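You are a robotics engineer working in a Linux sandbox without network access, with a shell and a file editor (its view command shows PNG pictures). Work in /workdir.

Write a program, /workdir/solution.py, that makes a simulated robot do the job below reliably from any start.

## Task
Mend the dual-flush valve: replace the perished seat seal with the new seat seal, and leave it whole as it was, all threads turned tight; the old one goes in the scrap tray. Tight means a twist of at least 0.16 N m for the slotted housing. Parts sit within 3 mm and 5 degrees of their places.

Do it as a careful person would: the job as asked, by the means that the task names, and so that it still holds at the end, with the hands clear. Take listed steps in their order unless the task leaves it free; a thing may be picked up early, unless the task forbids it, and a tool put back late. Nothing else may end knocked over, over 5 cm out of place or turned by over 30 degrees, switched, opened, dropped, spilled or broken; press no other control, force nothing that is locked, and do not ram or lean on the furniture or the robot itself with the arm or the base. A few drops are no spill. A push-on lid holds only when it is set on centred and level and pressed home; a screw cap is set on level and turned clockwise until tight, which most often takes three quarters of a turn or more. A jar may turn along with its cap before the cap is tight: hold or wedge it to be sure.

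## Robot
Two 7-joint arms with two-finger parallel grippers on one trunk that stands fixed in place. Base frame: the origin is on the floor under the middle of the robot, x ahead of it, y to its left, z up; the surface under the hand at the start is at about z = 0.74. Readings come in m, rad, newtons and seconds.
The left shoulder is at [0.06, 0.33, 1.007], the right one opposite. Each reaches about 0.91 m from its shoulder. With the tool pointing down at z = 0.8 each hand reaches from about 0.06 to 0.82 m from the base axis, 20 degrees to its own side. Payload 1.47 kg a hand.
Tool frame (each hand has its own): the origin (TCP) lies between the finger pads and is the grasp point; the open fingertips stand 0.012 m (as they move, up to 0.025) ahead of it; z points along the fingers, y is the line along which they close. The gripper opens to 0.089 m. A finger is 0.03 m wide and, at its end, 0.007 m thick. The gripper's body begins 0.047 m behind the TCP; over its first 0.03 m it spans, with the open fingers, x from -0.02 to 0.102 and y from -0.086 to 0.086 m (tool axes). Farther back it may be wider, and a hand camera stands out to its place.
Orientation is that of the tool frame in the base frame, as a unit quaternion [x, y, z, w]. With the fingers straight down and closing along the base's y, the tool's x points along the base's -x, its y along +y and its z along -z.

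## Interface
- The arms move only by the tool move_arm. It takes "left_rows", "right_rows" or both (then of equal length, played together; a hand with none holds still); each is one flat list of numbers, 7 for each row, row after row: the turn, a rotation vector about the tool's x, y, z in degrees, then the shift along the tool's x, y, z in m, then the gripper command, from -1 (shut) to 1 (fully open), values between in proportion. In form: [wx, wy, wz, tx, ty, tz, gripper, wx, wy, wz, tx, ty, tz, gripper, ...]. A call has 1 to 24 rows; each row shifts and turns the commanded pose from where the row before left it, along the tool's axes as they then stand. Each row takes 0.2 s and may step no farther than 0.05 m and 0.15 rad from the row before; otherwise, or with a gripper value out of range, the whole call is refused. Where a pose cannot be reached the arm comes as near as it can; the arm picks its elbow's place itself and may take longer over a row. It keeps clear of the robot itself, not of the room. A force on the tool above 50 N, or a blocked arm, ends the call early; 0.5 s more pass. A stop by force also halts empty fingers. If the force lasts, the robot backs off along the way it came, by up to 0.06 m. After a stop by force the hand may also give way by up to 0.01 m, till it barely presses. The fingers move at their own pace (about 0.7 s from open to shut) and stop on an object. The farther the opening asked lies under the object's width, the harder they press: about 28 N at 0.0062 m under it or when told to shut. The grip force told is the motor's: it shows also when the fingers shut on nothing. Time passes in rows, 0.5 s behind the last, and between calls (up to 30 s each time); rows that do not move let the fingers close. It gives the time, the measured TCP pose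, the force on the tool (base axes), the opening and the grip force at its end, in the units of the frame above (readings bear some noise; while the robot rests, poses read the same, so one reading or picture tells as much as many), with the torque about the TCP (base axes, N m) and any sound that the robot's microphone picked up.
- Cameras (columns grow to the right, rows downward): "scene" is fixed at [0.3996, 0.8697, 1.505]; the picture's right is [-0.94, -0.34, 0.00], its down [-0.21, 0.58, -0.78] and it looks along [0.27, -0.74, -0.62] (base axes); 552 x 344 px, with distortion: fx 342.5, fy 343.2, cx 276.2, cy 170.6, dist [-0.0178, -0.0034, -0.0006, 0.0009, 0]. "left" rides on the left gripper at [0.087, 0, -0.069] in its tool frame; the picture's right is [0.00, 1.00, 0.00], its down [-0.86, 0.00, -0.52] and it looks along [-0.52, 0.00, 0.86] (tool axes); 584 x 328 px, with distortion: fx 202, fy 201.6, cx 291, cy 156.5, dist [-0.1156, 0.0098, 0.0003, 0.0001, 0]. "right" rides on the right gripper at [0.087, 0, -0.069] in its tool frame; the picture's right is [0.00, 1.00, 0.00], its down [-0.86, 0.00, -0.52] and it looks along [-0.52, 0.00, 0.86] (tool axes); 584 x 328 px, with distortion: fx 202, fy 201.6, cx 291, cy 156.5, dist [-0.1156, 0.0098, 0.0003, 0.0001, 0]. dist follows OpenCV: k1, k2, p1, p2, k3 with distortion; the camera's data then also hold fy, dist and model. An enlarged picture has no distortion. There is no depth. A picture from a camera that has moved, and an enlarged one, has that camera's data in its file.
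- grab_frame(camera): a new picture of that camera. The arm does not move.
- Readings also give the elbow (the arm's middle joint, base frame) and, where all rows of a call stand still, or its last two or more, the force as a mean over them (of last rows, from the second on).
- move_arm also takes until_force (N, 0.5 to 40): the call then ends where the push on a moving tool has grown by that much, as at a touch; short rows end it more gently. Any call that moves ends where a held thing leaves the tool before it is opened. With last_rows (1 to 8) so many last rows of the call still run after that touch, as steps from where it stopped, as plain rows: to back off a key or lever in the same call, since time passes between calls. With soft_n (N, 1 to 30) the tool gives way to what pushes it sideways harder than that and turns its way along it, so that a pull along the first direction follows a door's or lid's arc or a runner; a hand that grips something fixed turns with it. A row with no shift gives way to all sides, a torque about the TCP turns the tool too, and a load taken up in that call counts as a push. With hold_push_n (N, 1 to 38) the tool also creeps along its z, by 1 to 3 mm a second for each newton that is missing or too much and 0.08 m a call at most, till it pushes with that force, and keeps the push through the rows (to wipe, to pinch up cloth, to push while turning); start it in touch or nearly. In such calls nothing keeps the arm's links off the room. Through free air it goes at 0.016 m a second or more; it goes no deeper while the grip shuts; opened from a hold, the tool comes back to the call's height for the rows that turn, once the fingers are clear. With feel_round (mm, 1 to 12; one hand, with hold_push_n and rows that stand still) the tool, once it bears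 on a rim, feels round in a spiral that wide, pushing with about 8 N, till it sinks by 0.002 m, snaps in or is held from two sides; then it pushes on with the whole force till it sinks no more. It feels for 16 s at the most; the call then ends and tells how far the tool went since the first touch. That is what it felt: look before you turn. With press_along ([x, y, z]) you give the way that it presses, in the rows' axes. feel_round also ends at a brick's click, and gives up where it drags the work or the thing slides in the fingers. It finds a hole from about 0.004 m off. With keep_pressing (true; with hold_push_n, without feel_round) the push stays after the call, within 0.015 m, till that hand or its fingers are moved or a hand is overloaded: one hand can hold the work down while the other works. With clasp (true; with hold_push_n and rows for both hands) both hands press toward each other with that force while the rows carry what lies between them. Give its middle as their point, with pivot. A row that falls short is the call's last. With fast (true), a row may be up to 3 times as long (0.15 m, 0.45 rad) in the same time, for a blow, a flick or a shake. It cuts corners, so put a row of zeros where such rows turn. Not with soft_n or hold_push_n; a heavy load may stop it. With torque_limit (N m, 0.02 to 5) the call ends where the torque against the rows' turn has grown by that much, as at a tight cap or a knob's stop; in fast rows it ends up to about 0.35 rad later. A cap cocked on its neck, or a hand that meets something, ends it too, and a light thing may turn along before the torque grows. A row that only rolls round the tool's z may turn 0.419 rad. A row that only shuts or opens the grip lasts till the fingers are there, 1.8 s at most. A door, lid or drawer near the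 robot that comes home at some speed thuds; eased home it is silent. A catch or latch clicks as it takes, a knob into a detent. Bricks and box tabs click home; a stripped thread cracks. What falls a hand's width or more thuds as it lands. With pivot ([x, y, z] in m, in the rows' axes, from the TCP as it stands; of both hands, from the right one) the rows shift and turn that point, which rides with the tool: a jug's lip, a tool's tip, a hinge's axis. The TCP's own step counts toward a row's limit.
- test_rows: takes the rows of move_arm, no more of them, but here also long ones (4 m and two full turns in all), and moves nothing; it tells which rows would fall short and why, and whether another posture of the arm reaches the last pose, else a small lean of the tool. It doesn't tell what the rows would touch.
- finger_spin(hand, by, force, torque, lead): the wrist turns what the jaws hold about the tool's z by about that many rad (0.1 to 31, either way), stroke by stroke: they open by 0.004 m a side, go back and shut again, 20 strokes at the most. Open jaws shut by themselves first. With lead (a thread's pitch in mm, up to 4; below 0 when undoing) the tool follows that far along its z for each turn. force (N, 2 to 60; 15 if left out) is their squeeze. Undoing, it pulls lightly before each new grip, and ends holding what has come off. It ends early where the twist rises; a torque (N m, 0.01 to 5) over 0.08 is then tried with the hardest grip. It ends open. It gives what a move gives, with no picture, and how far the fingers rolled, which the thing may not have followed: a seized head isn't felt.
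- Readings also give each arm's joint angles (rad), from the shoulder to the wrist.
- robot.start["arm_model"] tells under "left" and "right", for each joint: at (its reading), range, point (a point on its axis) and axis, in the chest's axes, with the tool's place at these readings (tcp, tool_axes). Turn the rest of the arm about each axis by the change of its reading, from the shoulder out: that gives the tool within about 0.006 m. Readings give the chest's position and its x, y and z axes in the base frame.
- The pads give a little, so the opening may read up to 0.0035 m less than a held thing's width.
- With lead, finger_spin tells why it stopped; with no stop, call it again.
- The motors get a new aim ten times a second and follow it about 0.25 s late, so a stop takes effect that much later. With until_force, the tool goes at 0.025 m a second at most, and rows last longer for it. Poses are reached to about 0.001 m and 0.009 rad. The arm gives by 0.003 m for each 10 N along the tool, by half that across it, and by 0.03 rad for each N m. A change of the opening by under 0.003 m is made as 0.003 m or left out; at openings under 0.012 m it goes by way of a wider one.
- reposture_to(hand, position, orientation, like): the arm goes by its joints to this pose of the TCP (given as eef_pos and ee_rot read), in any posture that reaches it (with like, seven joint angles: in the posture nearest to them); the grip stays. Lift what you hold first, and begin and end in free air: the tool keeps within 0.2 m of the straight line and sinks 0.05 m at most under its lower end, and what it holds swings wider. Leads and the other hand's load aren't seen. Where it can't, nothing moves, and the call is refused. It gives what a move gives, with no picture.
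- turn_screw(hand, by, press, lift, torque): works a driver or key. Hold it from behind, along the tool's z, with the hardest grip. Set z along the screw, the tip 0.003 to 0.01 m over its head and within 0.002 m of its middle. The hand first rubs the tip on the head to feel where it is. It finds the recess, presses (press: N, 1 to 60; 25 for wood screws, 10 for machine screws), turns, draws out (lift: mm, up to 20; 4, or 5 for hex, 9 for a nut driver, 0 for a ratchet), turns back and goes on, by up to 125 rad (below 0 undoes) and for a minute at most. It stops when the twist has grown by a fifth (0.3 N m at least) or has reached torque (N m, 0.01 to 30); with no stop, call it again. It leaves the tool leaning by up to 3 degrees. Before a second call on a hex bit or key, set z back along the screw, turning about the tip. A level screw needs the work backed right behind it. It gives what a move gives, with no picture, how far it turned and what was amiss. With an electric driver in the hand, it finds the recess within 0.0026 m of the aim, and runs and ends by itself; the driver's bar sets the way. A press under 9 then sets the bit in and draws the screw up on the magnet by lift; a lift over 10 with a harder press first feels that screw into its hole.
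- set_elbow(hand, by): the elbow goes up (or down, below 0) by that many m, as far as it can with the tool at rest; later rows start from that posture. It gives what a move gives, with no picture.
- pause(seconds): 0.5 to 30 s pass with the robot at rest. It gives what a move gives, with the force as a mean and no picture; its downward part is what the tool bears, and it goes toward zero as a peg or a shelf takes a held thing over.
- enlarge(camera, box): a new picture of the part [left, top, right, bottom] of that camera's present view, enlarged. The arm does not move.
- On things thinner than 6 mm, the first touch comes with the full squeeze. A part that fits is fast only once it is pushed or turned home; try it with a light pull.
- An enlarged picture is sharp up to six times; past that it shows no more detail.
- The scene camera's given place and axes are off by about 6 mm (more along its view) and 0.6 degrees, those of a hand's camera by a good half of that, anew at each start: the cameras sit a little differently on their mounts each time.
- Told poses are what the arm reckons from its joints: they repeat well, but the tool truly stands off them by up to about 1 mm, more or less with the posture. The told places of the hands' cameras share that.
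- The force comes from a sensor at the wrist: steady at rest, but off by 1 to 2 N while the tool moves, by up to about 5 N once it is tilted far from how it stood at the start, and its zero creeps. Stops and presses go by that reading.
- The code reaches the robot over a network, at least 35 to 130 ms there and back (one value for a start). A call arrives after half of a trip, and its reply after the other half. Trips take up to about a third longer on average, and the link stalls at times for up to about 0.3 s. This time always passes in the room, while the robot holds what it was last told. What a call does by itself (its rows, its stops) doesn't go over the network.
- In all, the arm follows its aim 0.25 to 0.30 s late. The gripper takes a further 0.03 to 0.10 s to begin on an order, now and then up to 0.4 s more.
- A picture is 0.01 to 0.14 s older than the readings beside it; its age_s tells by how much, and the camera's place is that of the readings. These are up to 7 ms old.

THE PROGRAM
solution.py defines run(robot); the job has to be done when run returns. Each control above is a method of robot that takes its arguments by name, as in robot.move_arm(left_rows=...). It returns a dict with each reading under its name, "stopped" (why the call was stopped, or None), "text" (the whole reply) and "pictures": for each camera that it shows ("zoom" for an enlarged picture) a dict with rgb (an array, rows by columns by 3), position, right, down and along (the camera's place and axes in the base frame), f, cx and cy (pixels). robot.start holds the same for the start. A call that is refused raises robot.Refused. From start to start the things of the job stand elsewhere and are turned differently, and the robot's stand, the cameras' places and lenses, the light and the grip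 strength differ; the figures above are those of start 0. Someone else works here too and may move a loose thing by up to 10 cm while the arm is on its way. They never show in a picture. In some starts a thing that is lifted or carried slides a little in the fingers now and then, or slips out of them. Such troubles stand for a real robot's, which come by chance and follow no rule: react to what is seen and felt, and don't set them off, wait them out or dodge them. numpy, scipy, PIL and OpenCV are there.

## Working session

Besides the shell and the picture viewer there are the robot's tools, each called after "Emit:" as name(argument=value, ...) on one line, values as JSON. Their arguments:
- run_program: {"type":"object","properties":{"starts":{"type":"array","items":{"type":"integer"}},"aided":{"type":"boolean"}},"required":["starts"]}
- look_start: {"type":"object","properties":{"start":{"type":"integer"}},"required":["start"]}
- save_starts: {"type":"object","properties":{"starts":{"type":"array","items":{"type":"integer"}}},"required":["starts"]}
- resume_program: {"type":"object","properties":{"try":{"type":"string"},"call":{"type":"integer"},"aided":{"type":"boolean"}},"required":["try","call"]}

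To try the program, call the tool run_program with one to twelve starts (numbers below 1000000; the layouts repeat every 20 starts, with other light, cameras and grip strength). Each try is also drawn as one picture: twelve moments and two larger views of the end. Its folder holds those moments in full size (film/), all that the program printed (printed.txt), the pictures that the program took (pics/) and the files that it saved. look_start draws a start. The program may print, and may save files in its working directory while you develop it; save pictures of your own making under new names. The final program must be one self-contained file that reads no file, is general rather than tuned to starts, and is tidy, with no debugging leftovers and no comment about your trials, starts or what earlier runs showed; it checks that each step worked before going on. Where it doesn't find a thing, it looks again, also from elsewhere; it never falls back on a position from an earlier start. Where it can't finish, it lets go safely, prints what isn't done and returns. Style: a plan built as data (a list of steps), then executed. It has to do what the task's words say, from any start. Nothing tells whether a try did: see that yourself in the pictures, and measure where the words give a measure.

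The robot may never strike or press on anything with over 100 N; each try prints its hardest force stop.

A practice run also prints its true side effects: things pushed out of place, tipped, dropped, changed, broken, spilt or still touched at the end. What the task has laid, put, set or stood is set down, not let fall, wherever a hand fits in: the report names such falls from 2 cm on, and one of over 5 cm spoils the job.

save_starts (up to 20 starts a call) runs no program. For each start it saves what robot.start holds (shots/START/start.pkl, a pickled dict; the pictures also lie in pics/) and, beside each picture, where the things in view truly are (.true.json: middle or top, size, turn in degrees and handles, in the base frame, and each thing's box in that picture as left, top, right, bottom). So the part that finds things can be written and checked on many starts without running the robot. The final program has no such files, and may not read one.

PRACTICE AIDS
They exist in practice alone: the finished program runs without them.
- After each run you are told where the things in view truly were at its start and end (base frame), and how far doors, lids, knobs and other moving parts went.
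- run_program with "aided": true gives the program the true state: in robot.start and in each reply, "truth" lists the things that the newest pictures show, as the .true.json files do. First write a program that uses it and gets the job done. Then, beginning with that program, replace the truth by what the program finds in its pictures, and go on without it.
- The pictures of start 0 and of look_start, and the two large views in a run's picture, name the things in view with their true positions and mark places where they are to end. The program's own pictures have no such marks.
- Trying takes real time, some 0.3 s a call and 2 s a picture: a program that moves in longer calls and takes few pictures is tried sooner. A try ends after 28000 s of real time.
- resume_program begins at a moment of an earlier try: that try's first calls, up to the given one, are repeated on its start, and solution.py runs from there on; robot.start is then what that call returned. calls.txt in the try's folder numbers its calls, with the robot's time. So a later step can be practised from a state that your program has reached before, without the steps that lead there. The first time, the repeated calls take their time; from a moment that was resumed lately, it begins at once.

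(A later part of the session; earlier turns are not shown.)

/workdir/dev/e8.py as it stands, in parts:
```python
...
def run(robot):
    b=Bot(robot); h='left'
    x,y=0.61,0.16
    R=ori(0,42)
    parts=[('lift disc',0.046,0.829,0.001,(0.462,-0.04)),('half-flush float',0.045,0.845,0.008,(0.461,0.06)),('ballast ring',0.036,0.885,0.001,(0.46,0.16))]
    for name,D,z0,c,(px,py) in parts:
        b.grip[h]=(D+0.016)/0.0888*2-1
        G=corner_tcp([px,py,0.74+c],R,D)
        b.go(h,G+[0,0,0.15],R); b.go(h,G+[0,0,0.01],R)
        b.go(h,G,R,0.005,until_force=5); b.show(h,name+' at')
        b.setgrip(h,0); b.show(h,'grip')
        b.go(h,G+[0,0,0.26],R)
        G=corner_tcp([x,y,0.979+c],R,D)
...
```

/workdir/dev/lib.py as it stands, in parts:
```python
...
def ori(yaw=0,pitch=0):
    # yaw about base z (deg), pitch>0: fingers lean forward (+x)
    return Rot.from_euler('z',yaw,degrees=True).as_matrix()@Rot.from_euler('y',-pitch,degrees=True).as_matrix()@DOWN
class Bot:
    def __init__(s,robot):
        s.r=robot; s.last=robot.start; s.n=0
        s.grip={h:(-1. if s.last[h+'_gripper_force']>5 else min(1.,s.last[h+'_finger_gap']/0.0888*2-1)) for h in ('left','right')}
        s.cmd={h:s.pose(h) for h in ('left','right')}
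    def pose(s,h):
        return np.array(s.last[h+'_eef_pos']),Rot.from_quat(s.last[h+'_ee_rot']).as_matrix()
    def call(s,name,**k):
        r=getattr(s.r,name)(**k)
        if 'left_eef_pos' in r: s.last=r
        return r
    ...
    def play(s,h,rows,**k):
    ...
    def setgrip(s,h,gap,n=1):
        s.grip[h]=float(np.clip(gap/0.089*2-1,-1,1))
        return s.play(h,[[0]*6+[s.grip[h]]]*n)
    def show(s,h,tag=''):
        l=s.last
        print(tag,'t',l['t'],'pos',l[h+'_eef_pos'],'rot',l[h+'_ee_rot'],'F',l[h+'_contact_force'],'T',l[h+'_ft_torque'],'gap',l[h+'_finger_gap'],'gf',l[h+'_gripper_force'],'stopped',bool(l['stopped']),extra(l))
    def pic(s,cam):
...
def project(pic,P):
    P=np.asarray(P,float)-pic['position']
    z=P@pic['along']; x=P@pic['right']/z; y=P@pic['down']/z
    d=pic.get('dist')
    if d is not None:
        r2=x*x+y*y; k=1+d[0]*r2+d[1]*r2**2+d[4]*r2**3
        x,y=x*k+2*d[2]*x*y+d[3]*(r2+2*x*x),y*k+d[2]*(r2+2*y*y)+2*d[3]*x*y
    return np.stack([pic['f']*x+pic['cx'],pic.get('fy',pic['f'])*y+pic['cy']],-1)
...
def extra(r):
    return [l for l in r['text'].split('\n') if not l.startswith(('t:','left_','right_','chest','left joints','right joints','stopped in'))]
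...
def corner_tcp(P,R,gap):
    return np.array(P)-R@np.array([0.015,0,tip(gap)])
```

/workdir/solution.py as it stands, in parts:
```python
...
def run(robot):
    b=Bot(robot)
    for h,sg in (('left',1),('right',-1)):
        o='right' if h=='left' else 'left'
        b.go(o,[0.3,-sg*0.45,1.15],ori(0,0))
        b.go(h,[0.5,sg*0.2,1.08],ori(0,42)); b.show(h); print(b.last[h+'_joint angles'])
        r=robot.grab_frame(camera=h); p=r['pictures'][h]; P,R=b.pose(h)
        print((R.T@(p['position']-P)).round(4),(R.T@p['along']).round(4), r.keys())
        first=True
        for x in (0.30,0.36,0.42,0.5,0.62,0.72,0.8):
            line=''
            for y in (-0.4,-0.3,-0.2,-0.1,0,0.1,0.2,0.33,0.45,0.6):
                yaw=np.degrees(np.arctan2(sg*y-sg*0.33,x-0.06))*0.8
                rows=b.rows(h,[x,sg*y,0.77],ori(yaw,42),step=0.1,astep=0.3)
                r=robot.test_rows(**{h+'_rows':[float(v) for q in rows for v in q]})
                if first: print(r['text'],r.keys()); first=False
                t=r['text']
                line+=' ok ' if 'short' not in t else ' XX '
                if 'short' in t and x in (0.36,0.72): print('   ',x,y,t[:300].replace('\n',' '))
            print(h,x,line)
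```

```bash
cd /workdir; cat runs/013_start6/printed.txt | cut -c1-420
```

```text
 t 3.8 pos [0.5002, 0.1999, 1.0793] rot [0.002, 0.933, 0.001, 0.359] F [0.6, 1.9, 1.1] T [-0.2, 0.17, -0.19] gap 0.0888 gf 0.1 stopped False []
[0.637, -0.534, -0.257, 2.475, -0.716, 0.588, -2.295]
[ 0.0868  0.0011 -0.07  ] [-5.186e-01  8.000e-04  8.551e-01] dict_keys(['stopped', 'text', 'taken', 'pictures'])
every row is in reach dict_keys(['stopped', 'text', 'every row is in reach', 'pictures'])
left 0.3  ok  ok  ok  ok  ok  ok  ok  XX  XX  ok 
left 0.36  ok  ok  ok  ok  ok  ok  ok  ok  ok  ok 
left 0.42  ok  ok  ok  ok  ok  ok  ok  ok  ok  ok 
left 0.5  ok  ok  ok  ok  ok  ok  ok  ok  ok  ok 
left 0.62  XX  ok  ok  ok  ok  ok  ok  ok  ok  ok 
    0.72 -0.4 left hand would fall short: row 7, 8 (row 7: the arm is stretched; short by 0.056 m and 0.052 rad; no clear posture reaches the last pose from here)
    0.72 -0.3 left hand would fall short: row 7 (row 7: the arm is stretched; short by 0.06 m and 0.052 rad; no clear posture reaches the last pose from here)
left 0.72  XX  XX  ok  ok  ok  ok  ok  ok  ok  ok 
left 0.8  XX  XX  XX  ok  ok  ok  ok  ok  ok  ok 
 t 11.4 pos [0.4994, -0.2002, 1.0794] rot [0.002, 0.935, -0.001, 0.354] F [-1.0, -0.5, 0.3] T [0.08, -0.08, -0.04] gap 0.0888 gf 0.0 stopped False []
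[-0.967, -1.171, 0.967, 2.41, 1.164, 0.963, 2.679]
[ 0.0857  0.0007 -0.0696] [-5.191e-01 -6.000e-04  8.547e-01] dict_keys(['stopped', 'text', 'taken', 'pictures'])
every row is in reach dict_keys(['stopped', 'text', 'every row is in reach', 'pictures'])
right 0.3  ok  ok  ok  ok  ok  XX  XX  XX  XX  XX 
    0.36 0.2 right hand would fall short: row 4 (row 4: joint 4, 7 at its end (1 is at the shoulder); short by 0.07 m and 0.07 rad; another posture of the arm reaches the last pose)
    0.36 0.33 right hand would fall short: row 3 (row 3: the arm would meet the robot's body; short by 0.046 m and 0.0 rad; another posture of the arm reaches the last pose)
    0.36 0.45 right hand would fall short: row 4 (row 4: the arm would meet the robot's body; short by 0.071 m and 0.052 rad; another posture of the arm reaches the last pose)
right 0.36  ok  ok  ok  ok  ok  ok  XX  XX  XX  ok 
right 0.42  ok  ok  ok  ok  ok  ok  ok  ok  ok  ok 
right 0.5  XX  ok  ok  ok  ok  ok  ok  ok  ok  ok 
right 0.62  XX  ok  ok  ok  ok  ok  ok  ok  ok  ok 
    0.72 -0.4 right hand would fall short: row 7, 8 (row 7: joint 7 at its end (1 is at the shoulder); short by 0.082 m and 0.07 rad; no clear posture reaches the last pose from here)
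    0.72 -0.3 right hand would fall short: row 7 (row 7: joint 7 at its end (1 is at the shoulder); short by 0.07 m and 0.052 rad; no clear posture reaches the last pose from here)
right 0.72  XX  XX  ok  ok  ok  ok  ok  ok  ok  ok 
right 0.8  XX  XX  XX  ok  ok  ok  ok  ok  ok  ok 
```

```bash
cd /workdir; cat > dev/collect.py <<'E'
import pickle
T0=0.74
SPEC={ # name: truth name, grip dia, bottom z on valve, corner height, height
 'cap':('top cap',0.031,0.963,0.002,0.022),'collar':('stop collar',0.038,0.925,0.0015,0.018),
 'housing':('slotted housing',0.058,0.810,0.078,0.12),'ring':('ballast ring',0.036,0.885,0.0015,0.012),
 'float':('half-flush float',0.045,0.845,0.008,0.04),'disc':('lift disc',0.032,0.829,0.0075,0.016),
 'old':('perished seat seal',0.048,0.821,0.0005,0.008),'new':('new seat seal',0.048,0.821,-0.003,0.008)}
SH={'left':np.array([0.06,0.33]),'right':np.array([0.06,-0.33])}
LOG=[]
class Lost(Exception): pass
def run(robot):
    try: work(robot)
    except Lost as e: print('LOST',e)
    finally: pickle.dump(LOG,open('log.pkl','wb'))
def work(robot):
    b=Bot(robot); TR={}
    def upd(r):
        for t in r.get('truth',[]): TR[t['name']]=t
    upd(robot.start)
    V=np.array(TR['top cap']['centre'][:2]); N=np.array(TR['new seat seal']['centre'][:2]); S=np.array(TR['scrap']['top'][:2])
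    h=min(SH,key=lambda k:max(np.linalg.norm(q-SH[k]) for q in (V,N,S))+0.5*np.linalg.norm(V-SH[k])); sg=1 if h=='left' else -1
    o='right' if h=='left' else 'left'
    print('hand',h,V,N,S)
    def shot(tag,P=None,half=None,cam=None):
        cam=cam or h
        if P is None:
            r=robot.grab_frame(camera=cam); pic=r['pictures'][cam]
        else:
            p,R=b.pose(h); base=dict(robot.start['pictures'][h])
            base.update(position=p+R@[0.087,0,-0.0695],right=R@[0,1,0],down=R@[-0.856,0,-0.517],along=R@[-0.517,0,0.856])
            u,v=project(base,np.array([P]))[0]; hw=half*584/328
            u=np.clip(u,hw,584-hw); v=np.clip(v,half,328-half)
            r=robot.enlarge(camera=h,box=[int(u-hw),int(v-half),int(u+hw),int(v+half)]); pic=r['pictures']['zoom']
        upd(r)
        LOG.append(dict(tag=tag,cam=cam,hand=h,pic=pic,truth={t['name']:t for t in r.get('truth',[])},known=dict(TR),pose=b.pose(h),gap=b.last[h+'_finger_gap'],t=b.last['t']))
        return r
    def lean(P,pitch=42):
        d=np.array(P[:2])-SH[h]; return ori(0.5*np.degrees(np.arctan2(d[1],d[0])),pitch)
    def go(p,R=None,step=0.04,**k):
        r=b.go(h,p,R,step,**k)
        ex=[e for e in extra(r) if 'stops so far' not in e]
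        if ex: print('   NOTE t',r['t'],ex,r[h+'_joint angles'])
        return r
    def back(R):
        f=R[:,2].copy(); f[2]=0; return -f/np.linalg.norm(f)
    def up(z): 
        p,R=b.cmd[h]; return go([p[0],p[1],z],R)
    def bottom(n):
        t=TR[SPEC[n][0]]; return np.array(t['centre'])-[0,0,SPEC[n][4]/2]
    def report(n,tag):
        t=TR.get(SPEC[n][0]); p,R=b.pose(h)
        if t is None: return
        off=np.array(t['centre'])-p; bk=back(R)
        print(f"  {n} {tag} t={b.last['t']} fwd={-off@bk*1e3:.1f} side={off@R[:,1]*1e3:.1f} up={off[2]*1e3:.1f} tilt={t['tilt']} gap={b.last[h+'_finger_gap']} gf={b.last[h+'_gripper_force']} at={t['centre']} seen={SPEC[n][0] in LOG[-1]['truth']}")
    def held(n):
        t=TR[SPEC[n][0]]; p,R=b.pose(h)
        return SPEC[n][0] in LOG[-1]['truth'] and np.linalg.norm(np.array(t['centre'])-p)<0.08
    def lost(n):
        report(n,'LOST?'); shot('scene',cam='scene'); report(n,'scene'); b.call('pause',seconds=2); shot('scene',cam='scene'); shot('other',cam=o); report(n,'scene')
        raise Lost(n)
    b.go(o,[0.30,-sg*0.45,1.15],ori(0))
    if b.last[h+'_joint angles'][6]>0:
        r=b.call('reposture_to',hand=h,position=[0.38,sg*0.25,1.18],orientation=[0,1,0,0],like=[1.2,-0.5,-0.45,1.7,-0.25,1.9,-2.4]); b.cmd[h]=b.pose(h); print(r[h+'_joint angles'])
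    go([V[0]-0.28,V[1]+0.5*(SH[h][1]-V[1]),1.08],ori(0,0))
    shot('survey'); shot('fingers',b.cmd[h][0]+b.cmd[h][1]@[0,0,-0.005],75)
    RV=lean(V); BV=back(RV)
    def tcp(n,B,R,c=None): return corner_tcp(np.array(B)+[0,0,SPEC[n][3] if c is None else c],R,SPEC[n][1])
    go(tcp('cap',[*V,0.963],RV)+BV*0.05+[0,0,0.05],RV)
    shot('valve_far'); shot('valve',[*V,0.945],65)
    row=V[0]-0.2
    ys=[V[1]+d for d in (-0.25,-0.15,-0.05,0.05,0.15,0.25)]
    if sg*V[1]>0.1: ys=[y-sg*0.1 for y in ys]
    order=['ring','float','disc','collar','cap','housing'][::sg]
    order=['housing','cap','collar','ring','float','disc'][::sg]
    spot={n:np.array([row,y]) for n,y in zip(order,ys)}
    def opening(n): b.grip[h]=((0.048 if n=='disc' else SPEC[n][1])+0.016)/0.0888*2-1
    def take_off(n):
        _,D,z0,c,H=SPEC[n]; G=tcp(n,[*V,z0],RV); opening(n)
        if n=='housing': b.grip[h]=0.8
        go([*(G+BV*0.06)[:2],max(b.cmd[h][0][2],G[2])],RV); go(G+BV*0.06,RV)
        shot('before_'+n,[*V,z0+H/2],55 if n!='housing' else 100)
        go(G,RV,0.005,until_force=5); b.setgrip(h,0)
        shot('on_'+n,[*V,z0+H/2],60 if n!='housing' else 120); report(n,'gripped')
        go(G+[0,0,0.015],RV,0.004); go(G+[0,0,0.991-z0],RV,0.015)
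        shot('off_'+n,[*V,0.985+H/3],60 if n!='housing' else 130); report(n,'off')
        if not held(n): lost(n)
    def put(n,P,zt):
        _,D,z0,c,H=SPEC[n]; R=lean(P); G=tcp(n,[*P,zt],R)
        go([G[0],G[1],b.cmd[h][0][2]],R)
        if n=='old': shot('tray')
        go(G+[0,0,0.02],R)
        shot('put_'+n,[*P,zt+0.02+H/2],60 if n!='housing' else 130); report(n,'low')
        if n!='old' and not held(n): lost(n)
        go(G+[0,0,-0.004],R,0.004,until_force=2.5); b.setgrip(h,(0.048 if n=='disc' else D)+0.016)
        go(G+[0,0,0.03],R,0.015); go(G+back(R)*0.03+[0,0,0.14],R)
        shot('parked_'+n); report(n,'parked')
    def turn(deg,lead=0.0025,step=20,**k):
        n=int(math.ceil(abs(deg)/step))
        r=b.play(h,[[0,0,deg/n,0,0,deg/n/360*lead,b.grip[h]]]*n,**k)
        ex=[e for e in extra(r) if 'stops so far' not in e]
        if ex: print('   NOTE t',r['t'],ex)
        return r
    def straddle():
        b.grip[h]=0.78; R=lean(V,0); R=ori(0)
        go([V[0]-0.07,V[1],0.955],lean(V,20)); go([V[0]-0.05,V[1],0.942],R); go([*V,0.942],R,0.01); b.grip[h]=0.072/0.0888*2-1
        go([*V,0.925],R,0.002,until_force=2); print('  palm',b.last[h+'_eef_pos'],b.last[h+'_joint angles'])
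        z=b.last[h+'_eef_pos'][2]; go([*V,z+0.002],R); return z
    def unstraddle():
        b.grip[h]=0.78; R=ori(0); go([*V,0.942],R); go([V[0]-0.06,V[1],0.945],R,0.02)
    for n in ('cap','collar'):
        take_off(n); put(n,spot[n],T0)
    zp=straddle(); shot('topdown',[*V,0.92],90)
    if h=='right': turn(255,0)
    for k in range(3):
        p,R=b.cmd[h]; go([*V,zp+0.002],R); b.setgrip(h,0); b.show(h,'  regrip')
        turn(-25,step=4); turn(-230); b.show(h,'  turned'); print('  ',b.last[h+'_joint angles'])
        b.setgrip(h,0.072)
        if k<2 or h=='left': turn(255,0)
    unstraddle(); up(1.0)
    for n in ('housing','ring','float','disc'):
        take_off(n); put(n,spot[n],T0)
    take_off('old'); up(1.03); shot('scene',cam='scene'); S=np.array(TR['scrap']['top'][:2]); put('old',S,0.744)
    def pick(n):
        _,D,z0,c,H=SPEC[n]
        for attempt in range(3):
            B=bottom(n); R=lean(B); G=tcp(n,B,R,0.001 if (c<0.002 and n!='new') else None); opening(n)
            up(max(b.cmd[h][0][2],1.03)); Hv=G+back(R)*0.04+[0,0,0.12]
            go([Hv[0],Hv[1],1.03],R); go(Hv,R); shot('hover_'+n)
            if np.linalg.norm(bottom(n)-B)>0.004: print('  MOVED',n,B,bottom(n),b.last['t']); continue
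            go(G+[0,0,0.035],R); shot('near_'+n,B+[0,0,H/2],60 if n!='housing' else 130)
            if np.linalg.norm(bottom(n)-B)>0.004 or SPEC[n][0] not in LOG[-1]['truth']: shot('scene',cam='scene'); print('  MOVED late',n,B,bottom(n),b.last['t']); continue
            go(G,R,0.005,until_force=3); b.setgrip(h,0.045 if n=='new' else 0)
            if abs(b.last[h+'_finger_gap']-D)>0.003:
                opening(n); go(G+[0,0,0.1],R); shot('scene',cam='scene'); print('  MISSED',n,B,bottom(n),b.last['t']); continue
            go(G+[0,0,0.015],R,0.004); up(G[2]+0.991-B[2]); return
        raise Lost(n)
    def fit(n):
        _,D,z0,c,H=SPEC[n]; G=tcp(n,[*V,0.989],RV)
        go([G[0],G[1],b.cmd[h][0][2]],RV); go(G,RV)
        shot('over_'+n,[*V,0.985+H/3],60 if n!='housing' else 130); report(n,'over')
        if not held(n): lost(n)
        if TR[SPEC[n][0]]['tilt']>4: lost(n)
        off=bottom(n)-b.pose(h)[0]; G=np.array([*V,0.979])-off
        go(G+[0,0,0.004],RV)
        for k in range(4):
            r=go(G+[0,0,-0.012],RV,0.003,until_force=5); b.show(h,'  enter')
            if not r['stopped']: break
            F=np.array(r[h+'_contact_force']); d=F[:2]/max(np.linalg.norm(F[:2]),0.3)*0.0007; G[:2]+=d
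        if n=='cap':
            r=go(G+[0,0,-0.025],RV,0.002,until_force=18); b.show(h,'  press')
        else:
            go(G+[0,0,z0-0.979+0.006],RV,0.005,until_force=10); b.show(h,'  low')
            go(G+[0,0,z0-0.979-0.004],RV,0.002,until_force=5 if n!='new' else 2.5); b.show(h,'  seat')
        b.setgrip(h,(0.048 if n=='disc' else D)+0.016)
        p,R=b.cmd[h]; go(p+[0,0,0.003],R); go(p+BV*0.06+[0,0,0.01],R,0.02)
        shot('fitted_'+n,[*V,z0+H/2],55 if n!='housing' else 100); report(n,'fitted')
    for n in ('new','disc','float','ring','housing'):
        pick(n); fit(n)
    zp=straddle()
    if h=='left': turn(-255,0)
    for k in range(4):
        p,R=b.cmd[h]; go([*V,zp+0.004],R); b.setgrip(h,0)
        R0=b.cmd[h][1]; r=turn(255,step=12,torque_limit=0.1); b.show(h,'  screwed')
        done=bool(r['stopped'])
        if done:
            for i in range(14):
                turn(2.5)
                if abs(b.last[h+'_ft_torque'][2])>0.27: break
            b.show(h,'  tight')
        a=np.degrees(Rot.from_matrix(R0.T@b.cmd[h][1]).as_rotvec()[2])%360
        b.setgrip(h,0.072)
        if done:
            turn(255-a if h=='left' else -a,0); break
        turn(-255,0)
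    unstraddle(); up(1.03)
    for n in ('collar','cap'):
        pick(n); fit(n)
    go([V[0]-0.15,V[1],1.05],lean(V,30)); shot('final')
E
cat dev/lib.py dev/collect.py > solution.py
```

```text
(no output)
```

Emit:
run_program(starts=[13,6], aided=true)

```text
start 13: the program ran to its end; ended at 229 s after 173 calls; force stops 0; side effects: none; picture: runs/014_start13/film.png
truly, at the start (base frame, m): new seat seal middle [0.723, 0.448, 0.76], turned -121.0 degrees; stop collar middle [0.71, 0.16, 0.934], turned -90.0 degrees; slotted housing middle [0.71, 0.16, 0.865], turned -90.0 degrees; top cap middle [0.71, 0.16, 0.974], turned -90.0 degrees; scrap top [0.703, -0.156, 0.744], turned -112.0 degrees
truly, at the end (base frame, m): new seat seal middle [0.723, 0.448, 0.76], turned -121.0 degrees; lift disc middle [0.508, 0.311, 0.748], turned -82.0 degrees; half-flush float middle [0.509, 0.211, 0.76], turned -89.0 degrees; ballast ring middle [0.511, 0.11, 0.746], turned -95.0 degrees; stop collar middle [0.509, 0.012, 0.749], turned -99.0 degrees; slotted housing middle [0.511, -0.191, 0.8], turned -63.0 degrees; top cap middle [0.51, -0.089, 0.751], turned -104.0 degrees; perished seat seal middle [0.704, -0.155, 0.748], turned -99.0 degrees; scrap top [0.703, -0.156, 0.744], turned -112.0 degrees; repair stand middle [0.71, 0.16, 0.859], turned -90.0 degrees; scrap tray middle [0.703, -0.156, 0.757], turned -112.0 degrees; dual-flush valve leaflet middle [0.958, 0.288, 0.873], turned -78.0 degrees
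rce on the tool changed by as much as was asked; the commanded pose now li
  ring parked t=139.1 fwd=36.9 side=0.9 up=-162.4 tilt=0 gap=0.0515 gf=0.1 at=[0.511, 0.11, 0.746] seen=True
  float gripped t=146.3 fwd=5.3 side=1.4 up=-15.8 tilt=0 gap=0.0445 gf=27.7 at=[0.71, 0.161, 0.865] seen=True
  float off t=150.1 fwd=5.4 side=2.1 up=-16.3 tilt=0 gap=0.0445 gf=27.5 at=[0.71, 0.162, 1.01] seen=True
  float low t=154.1 fwd=5.2 side=0.4 up=-16.4 tilt=0 gap=0.0445 gf=28.3 at=[0.509, 0.211, 0.778] seen=True
STOP stopped in row 7 (left hand): the force on the tool changed by as much as was asked; the commanded pose now li
  float parked t=159.8 fwd=33.4 side=0.5 up=-155.6 tilt=0 gap=0.0613 gf=0.0 at=[0.509, 0.211, 0.76] seen=True
  disc gripped t=167.0 fwd=5.7 side=1.4 up=-27.6 tilt=0 gap=0.0316 gf=28.0 at=[0.71, 0.161, 0.837] seen=True
  disc off t=171.1 fwd=6.3 side=3.4 up=-27.0 tilt=0 gap=0.0316 gf=27.9 at=[0.711, 0.163, 0.999] seen=True
  disc low t=175.4 fwd=3.9 side=0.2 up=-29.1 tilt=0 gap=0.0316 gf=28.3 at=[0.508, 0.311, 0.767] seen=True
STOP stopped in row 6 (left hand): the force on the tool changed by as much as was asked; the commanded pose now li
  disc parked t=180.8 fwd=33.7 side=1.6 up=-167.6 tilt=0 gap=0.0636 gf=0.2 at=[0.508, 0.311, 0.748] seen=True
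  old gripped t=190.0 fwd=4.4 side=1.3 up=-24.3 tilt=0 gap=0.0473 gf=27.5 at=[0.71, 0.161, 0.825] seen=True
  old off t=195.6 fwd=4.7 side=1.0 up=-30.0 tilt=0 gap=0.0272 gf=25.4 at=[0.71, 0.162, 0.989] seen=True
  old low t=200.7 fwd=5.4 side=2.5 up=-31.4 tilt=0 gap=0.0269 gf=25.1 at=[0.704, -0.154, 0.761] seen=True
STOP stopped in row 7 (left hand): the force on the tool changed by as much as was asked; the commanded pose now li
  old parked t=206.2 fwd=35.5 side=1.0 up=-163.9 tilt=0 gap=0.0644 gf=0.1 at=[0.704, -0.155, 0.748] seen=True
   NOTE t 211.6 ['left hand out of reach, approached as far as the arm can: row 13 (row 13: joint 1, 3, 7 at its end (1 is at the shoulder); short by 0.038 m and 0.017 rad)'] [-3.075, -0.063, 3.075, 2.122, -0.068, 0.223, -3.067]
  new over t=225.8 fwd=-37.7 side=401.4 up=-250.5 tilt=0 gap=0.0451 gf=0.0 at=[0.723, 0.448, 0.76] seen=True
  new LOST? t=225.8 fwd=-37.7 side=401.4 up=-250.5 tilt=0 gap=0.0451 gf=0.0 at=[0.723, 0.448, 0.76] seen=True
  new scene t=225.8 fwd=-37.7 side=401.4 up=-250.5 tilt=0 gap=0.0451 gf=0.0 at=[0.723, 0.448, 0.76] seen=True
  new scene t=228.4 fwd=-37.8 side=401.2 up=-250.5 tilt=0 gap=0.0451 gf=0.0 at=[0.723, 0.448, 0.76] seen=True
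LOST new

start 6: the program ran to its end; ended at 329 s after 253 calls; force stops 0; side effects: none; picture: runs/014_start6/film.png
truly, at the start (base frame, m): new seat seal middle [0.654, -0.029, 0.76], turned -91.0 degrees; stop collar middle [0.61, -0.34, 0.934], turned -90.0 degrees; slotted housing middle [0.61, -0.34, 0.865], turned -90.0 degrees; top cap middle [0.61, -0.34, 0.974], turned -90.0 degrees; scrap top [0.592, -0.584, 0.744], turned -75.0 degrees
truly, at the end (base frame, m): new seat seal middle [0.61, -0.34, 0.825], turned -103.0 degrees; lift disc middle [0.61, -0.34, 0.837], turned -90.0 degrees; half-flush float middle [0.611, -0.34, 0.865], turned -90.0 degrees; ballast ring middle [0.41, -0.291, 0.746], turned -86.0 degrees; stop collar middle [0.409, -0.19, 0.749], turned -79.0 degrees; slotted housing middle [0.41, 0.011, 0.8], turned -22.0 degrees; top cap middle [0.411, -0.09, 0.751], turned -72.0 degrees; perished seat seal middle [0.588, -0.58, 0.748], turned -83.0 degrees; scrap top [0.59, -0.579, 0.744], turned -74.0 degrees; repair stand middle [0.61, -0.34, 0.859], turned -90.0 degrees; scrap tray middle [0.59, -0.579, 0.757], turned -74.0 degrees; new seal board middle [0.644, -0.029, 0.75], turned -91.0 degrees
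=252.7 fwd=5.6 side=-0.2 up=-28.6 tilt=0 gap=0.0321 gf=25.8 at=[0.612, -0.34, 0.996] seen=True
  enter t 255.3 pos [0.6051, -0.3394, 1.003] rot [0.005, 0.934, -0.004, 0.358] F [-0.6, -0.6, 0.4] T [0.1, -0.05, -0.03] gap 0.0321 gf 26.2 stopped False []
  low t 261.9 pos [0.6042, -0.3397, 0.872] rot [0.005, 0.934, -0.004, 0.358] F [-0.7, -0.5, 0.4] T [0.08, -0.05, -0.02] gap 0.0321 gf 26.5 stopped False []
STOP stopped in row 5 (right hand): the force on the tool changed by as much as was asked; the commanded pose now l
  seat t 263.6 pos [0.6036, -0.3398, 0.8657] rot [0.005, 0.934, -0.004, 0.358] F [-0.6, -0.8, 0.7] T [0.09, -0.1, -0.03] gap 0.0321 gf 25.9 stopped True []
  disc fitted t=267.0 fwd=66.2 side=0.2 up=-38.2 tilt=0 gap=0.064 gf=0.0 at=[0.61, -0.34, 0.837] seen=True
   NOTE t 273.2 ["right hand out of reach, approached as far as the arm can: row 4 (row 4: the arm would meet the robot's body; short by 0.004 m and 0.0 rad)"] [0.337, -1.349, -1.159, 3.161, -1.609, 0.709, -2.452]
  float over t=284.5 fwd=3.9 side=-0.3 up=-19.1 tilt=0 gap=0.0448 gf=25.6 at=[0.611, -0.341, 1.009] seen=True
STOP stopped in row 6 (right hand): the force on the tool changed by as much as was asked; the commanded pose now l
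  enter t 287.1 pos [0.6069, -0.3397, 1.0158] rot [0.004, 0.934, -0.002, 0.356] F [-2.2, -0.7, -0.4] T [0.12, 0.02, 0.01] gap 0.0448 gf 25.7 stopped True []
  enter t 288.4 pos [0.606, -0.3406, 1.0067] rot [0.005, 0.934, 0.002, 0.358] F [-0.6, -0.4, 0.4] T [0.1, -0.04, -0.03] gap 0.0448 gf 25.8 stopped False []
  low t 293.8 pos [0.607, -0.3401, 0.8909] rot [0.005, 0.934, 0.002, 0.358] F [-3.5, 0.3, 1.2] T [0.1, 0.0, -0.02] gap 0.0448 gf 25.9 stopped False []
STOP stopped in row 5 (right hand): the force on the tool changed by as much as was asked; the commanded pose now l
  seat t 295.4 pos [0.6066, -0.3404, 0.8846] rot [0.005, 0.934, 0.002, 0.358] F [-1.5, -0.3, 0.7] T [0.09, -0.03, -0.02] gap 0.0448 gf 25.6 stopped True []
  float fitted t=298.6 fwd=63.5 side=-0.3 up=-29.1 tilt=0 gap=0.0608 gf=0.0 at=[0.611, -0.34, 0.865] seen=True
   NOTE t 303.0 ['right hand out of reach, approached as far as the arm can: row 4 (row 4: joint 4 at its end (1 is at the shoulder); short by 0.03 m and 0.0 rad)'] [0.791, -1.513, -0.99, 3.163, -1.569, 1.005, -2.196]
  MISSED ring [ 0.41  -0.291  0.74 ] [ 0.41  -0.291  0.74 ] 309.0
  MISSED ring [ 0.41  -0.291  0.74 ] [ 0.41  -0.291  0.74 ] 318.9
  MISSED ring [ 0.41  -0.291  0.74 ] [ 0.41  -0.291  0.74 ] 328.7
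LOST ring
```

```bash
cd /workdir; ls runs; cat runs/*_start13/printed.txt | grep -v STOP | cut -c1-200
```

```text
002_start0
003_start0
004_start0
005_start0
006_start0
007_start0
008_start0
009_start0
010_start0
011_start0
012_start0
013_start6
014_start13
014_start6
hand left [0.71 0.16] [0.723 0.448] [ 0.703 -0.156]
  cap gripped t=13.2 fwd=5.3 side=1.2 up=-19.4 tilt=0 gap=0.0308 gf=27.8 at=[0.71, 0.16, 0.974] seen=True
   NOTE t 14.7 ['heard: pop'] [0.559, 0.26, -0.316, 1.941, -0.112, 0.23, -2.882]
  cap off t=15.4 fwd=4.9 side=1.8 up=-19.5 tilt=0 gap=0.0308 gf=27.9 at=[0.71, 0.162, 1.002] seen=True
  cap low t=19.6 fwd=4.5 side=1.5 up=-19.2 tilt=0 gap=0.0308 gf=27.9 at=[0.51, -0.088, 0.771] seen=True
  cap parked t=25.1 fwd=35.7 side=-0.2 up=-159.4 tilt=0 gap=0.0468 gf=0.1 at=[0.51, -0.089, 0.751] seen=True
  collar gripped t=32.1 fwd=6.0 side=1.5 up=-20.6 tilt=0 gap=0.0375 gf=27.8 at=[0.71, 0.161, 0.934] seen=True
  collar off t=35.0 fwd=5.8 side=2.0 up=-20.4 tilt=0 gap=0.0375 gf=28.2 at=[0.71, 0.164, 1.0] seen=True
  collar low t=39.1 fwd=4.8 side=1.1 up=-21.0 tilt=0 gap=0.0375 gf=27.4 at=[0.509, 0.012, 0.769] seen=True
  collar parked t=44.9 fwd=33.6 side=1.4 up=-161.3 tilt=0 gap=0.0535 gf=0.0 at=[0.509, 0.012, 0.749] seen=True
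  palm [0.7092, 0.1599, 0.9333] [0.271, 0.785, -0.023, 0.998, 0.01, 1.358, -2.892]
  regrip t 55.1 pos [0.7101, 0.1594, 0.9359] rot [-0.003, 1.0, -0.004, 0.002] F [1.0, -2.2, 1.8] T [-0.14, -0.01, 0.02] gap 0.058 gf 28.0 stopped False []
  turned t 60.1 pos [0.7092, 0.1584, 0.9369] rot [0.793, 0.609, -0.005, 0.002] F [-2.5, -3.1, 2.1] T [-0.05, 0.02, -0.03] gap 0.058 gf 27.5 stopped False []
   [0.604, 0.894, -0.716, 0.958, 0.552, 1.454, 1.34]
  regrip t 67.5 pos [0.7105, 0.1594, 0.9353] rot [0.001, 1.0, -0.002, 0.0] F [-0.7, -2.4, 1.8] T [0.02, 0.05, 0.03] gap 0.058 gf 27.4 stopped False []
  turned t 72.5 pos [0.7093, 0.1587, 0.9365] rot [0.793, 0.609, -0.004, 0.002] F [-2.7, -2.4, 2.2] T [-0.05, 0.06, -0.02] gap 0.058 gf 27.8 stopped False []
   [0.607, 0.897, -0.726, 0.958, 0.559, 1.456, 1.339]
  regrip t 79.6 pos [0.7106, 0.1593, 0.934] rot [-0.002, 1.0, -0.002, -0.001] F [-0.7, -2.3, 0.1] T [-0.02, -0.01, 0.02] gap 0.058 gf 27.5 stopped False []
  turned t 84.7 pos [0.71, 0.1603, 0.9356] rot [0.792, 0.611, -0.001, 0.001] F [-0.9, -0.3, -0.1] T [-0.06, 0.05, 0.0] gap 0.058 gf 27.5 stopped False []
   [0.606, 0.894, -0.714, 0.965, 0.543, 1.445, 1.346]
  housing gripped t=100.0 fwd=3.1 side=0.9 up=-42.2 tilt=1 gap=0.0577 gf=28.0 at=[0.71, 0.161, 0.87] seen=True
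  housing off t=104.5 fwd=3.8 side=1.2 up=-41.8 tilt=1 gap=0.0577 gf=27.5 at=[0.711, 0.162, 1.052] seen=True
  housing low t=109.3 fwd=3.2 side=0.9 up=-43.0 tilt=1 gap=0.0577 gf=27.6 at=[0.51, -0.19, 0.821] seen=True
  housing parked t=115.7 fwd=35.5 side=-0.4 up=-184.1 tilt=0 gap=0.0736 gf=0.0 at=[0.511, -0.191, 0.8] seen=True
  ring gripped t=124.4 fwd=5.9 side=1.4 up=-24.3 tilt=0 gap=0.0356 gf=27.2 at=[0.71, 0.161, 0.891] seen=True
  ring off t=127.8 fwd=5.9 side=1.7 up=-24.1 tilt=0 gap=0.0356 gf=27.7 at=[0.71, 0.162, 0.997] seen=True
  ring low t=132.5 fwd=7.0 side=0.2 up=-22.9 tilt=0 gap=0.0356 gf=28.0 at=[0.511, 0.11, 0.767] seen=True
  ring parked t=139.1 fwd=36.9 side=0.9 up=-162.4 tilt=0 gap=0.0515 gf=0.1 at=[0.511, 0.11, 0.746] seen=True
  float gripped t=146.3 fwd=5.3 side=1.4 up=-15.8 tilt=0 gap=0.0445 gf=27.7 at=[0.71, 0.161, 0.865] seen=True
  float off t=150.1 fwd=5.4 side=2.1 up=-16.3 tilt=0 gap=0.0445 gf=27.5 at=[0.71, 0.162, 1.01] seen=True
  float low t=154.1 fwd=5.2 side=0.4 up=-16.4 tilt=0 gap=0.0445 gf=28.3 at=[0.509, 0.211, 0.778] seen=True
  float parked t=159.8 fwd=33.4 side=0.5 up=-155.6 tilt=0 gap=0.0613 gf=0.0 at=[0.509, 0.211, 0.76] seen=True
  disc gripped t=167.0 fwd=5.7 side=1.4 up=-27.6 tilt=0 gap=0.0316 gf=28.0 at=[0.71, 0.161, 0.837] seen=True
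  disc off t=171.1 fwd=6.3 side=3.4 up=-27.0 tilt=0 gap=0.0316 gf=27.9 at=[0.711, 0.163, 0.999] seen=True
  disc low t=175.4 fwd=3.9 side=0.2 up=-29.1 tilt=0 gap=0.0316 gf=28.3 at=[0.508, 0.311, 0.767] seen=True
  disc parked t=180.8 fwd=33.7 side=1.6 up=-167.6 tilt=0 gap=0.0636 gf=0.2 at=[0.508, 0.311, 0.748] seen=True
  old gripped t=190.0 fwd=4.4 side=1.3 up=-24.3 tilt=0 gap=0.0473 gf=27.5 at=[0.71, 0.161, 0.825] seen=True
  old off t=195.6 fwd=4.7 side=1.0 up=-30.0 tilt=0 gap=0.0272 gf=25.4 at=[0.71, 0.162, 0.989] seen=True
  old low t=200.7 fwd=5.4 side=2.5 up=-31.4 tilt=0 gap=0.0269 gf=25.1 at=[0.704, -0.154, 0.761] seen=True
  old parked t=206.2 fwd=35.5 side=1.0 up=-163.9 tilt=0 gap=0.0644 gf=0.1 at=[0.704, -0.155, 0.748] seen=True
   NOTE t 211.6 ['left hand out of reach, approached as far as the arm can: row 13 (row 13: joint 1, 3, 7 at its end (1 is at the shoulder); short by 0.038 m and 0.017 rad)'] [-3.075, -0.063, 3.075, 2
  new over t=225.8 fwd=-37.7 side=401.4 up=-250.5 tilt=0 gap=0.0451 gf=0.0 at=[0.723, 0.448, 0.76] seen=True
  new LOST? t=225.8 fwd=-37.7 side=401.4 up=-250.5 tilt=0 gap=0.0451 gf=0.0 at=[0.723, 0.448, 0.76] seen=True
  new scene t=225.8 fwd=-37.7 side=401.4 up=-250.5 tilt=0 gap=0.0451 gf=0.0 at=[0.723, 0.448, 0.76] seen=True
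  new scene t=228.4 fwd=-37.8 side=401.2 up=-250.5 tilt=0 gap=0.0451 gf=0.0 at=[0.723, 0.448, 0.76] seen=True
LOST new
```

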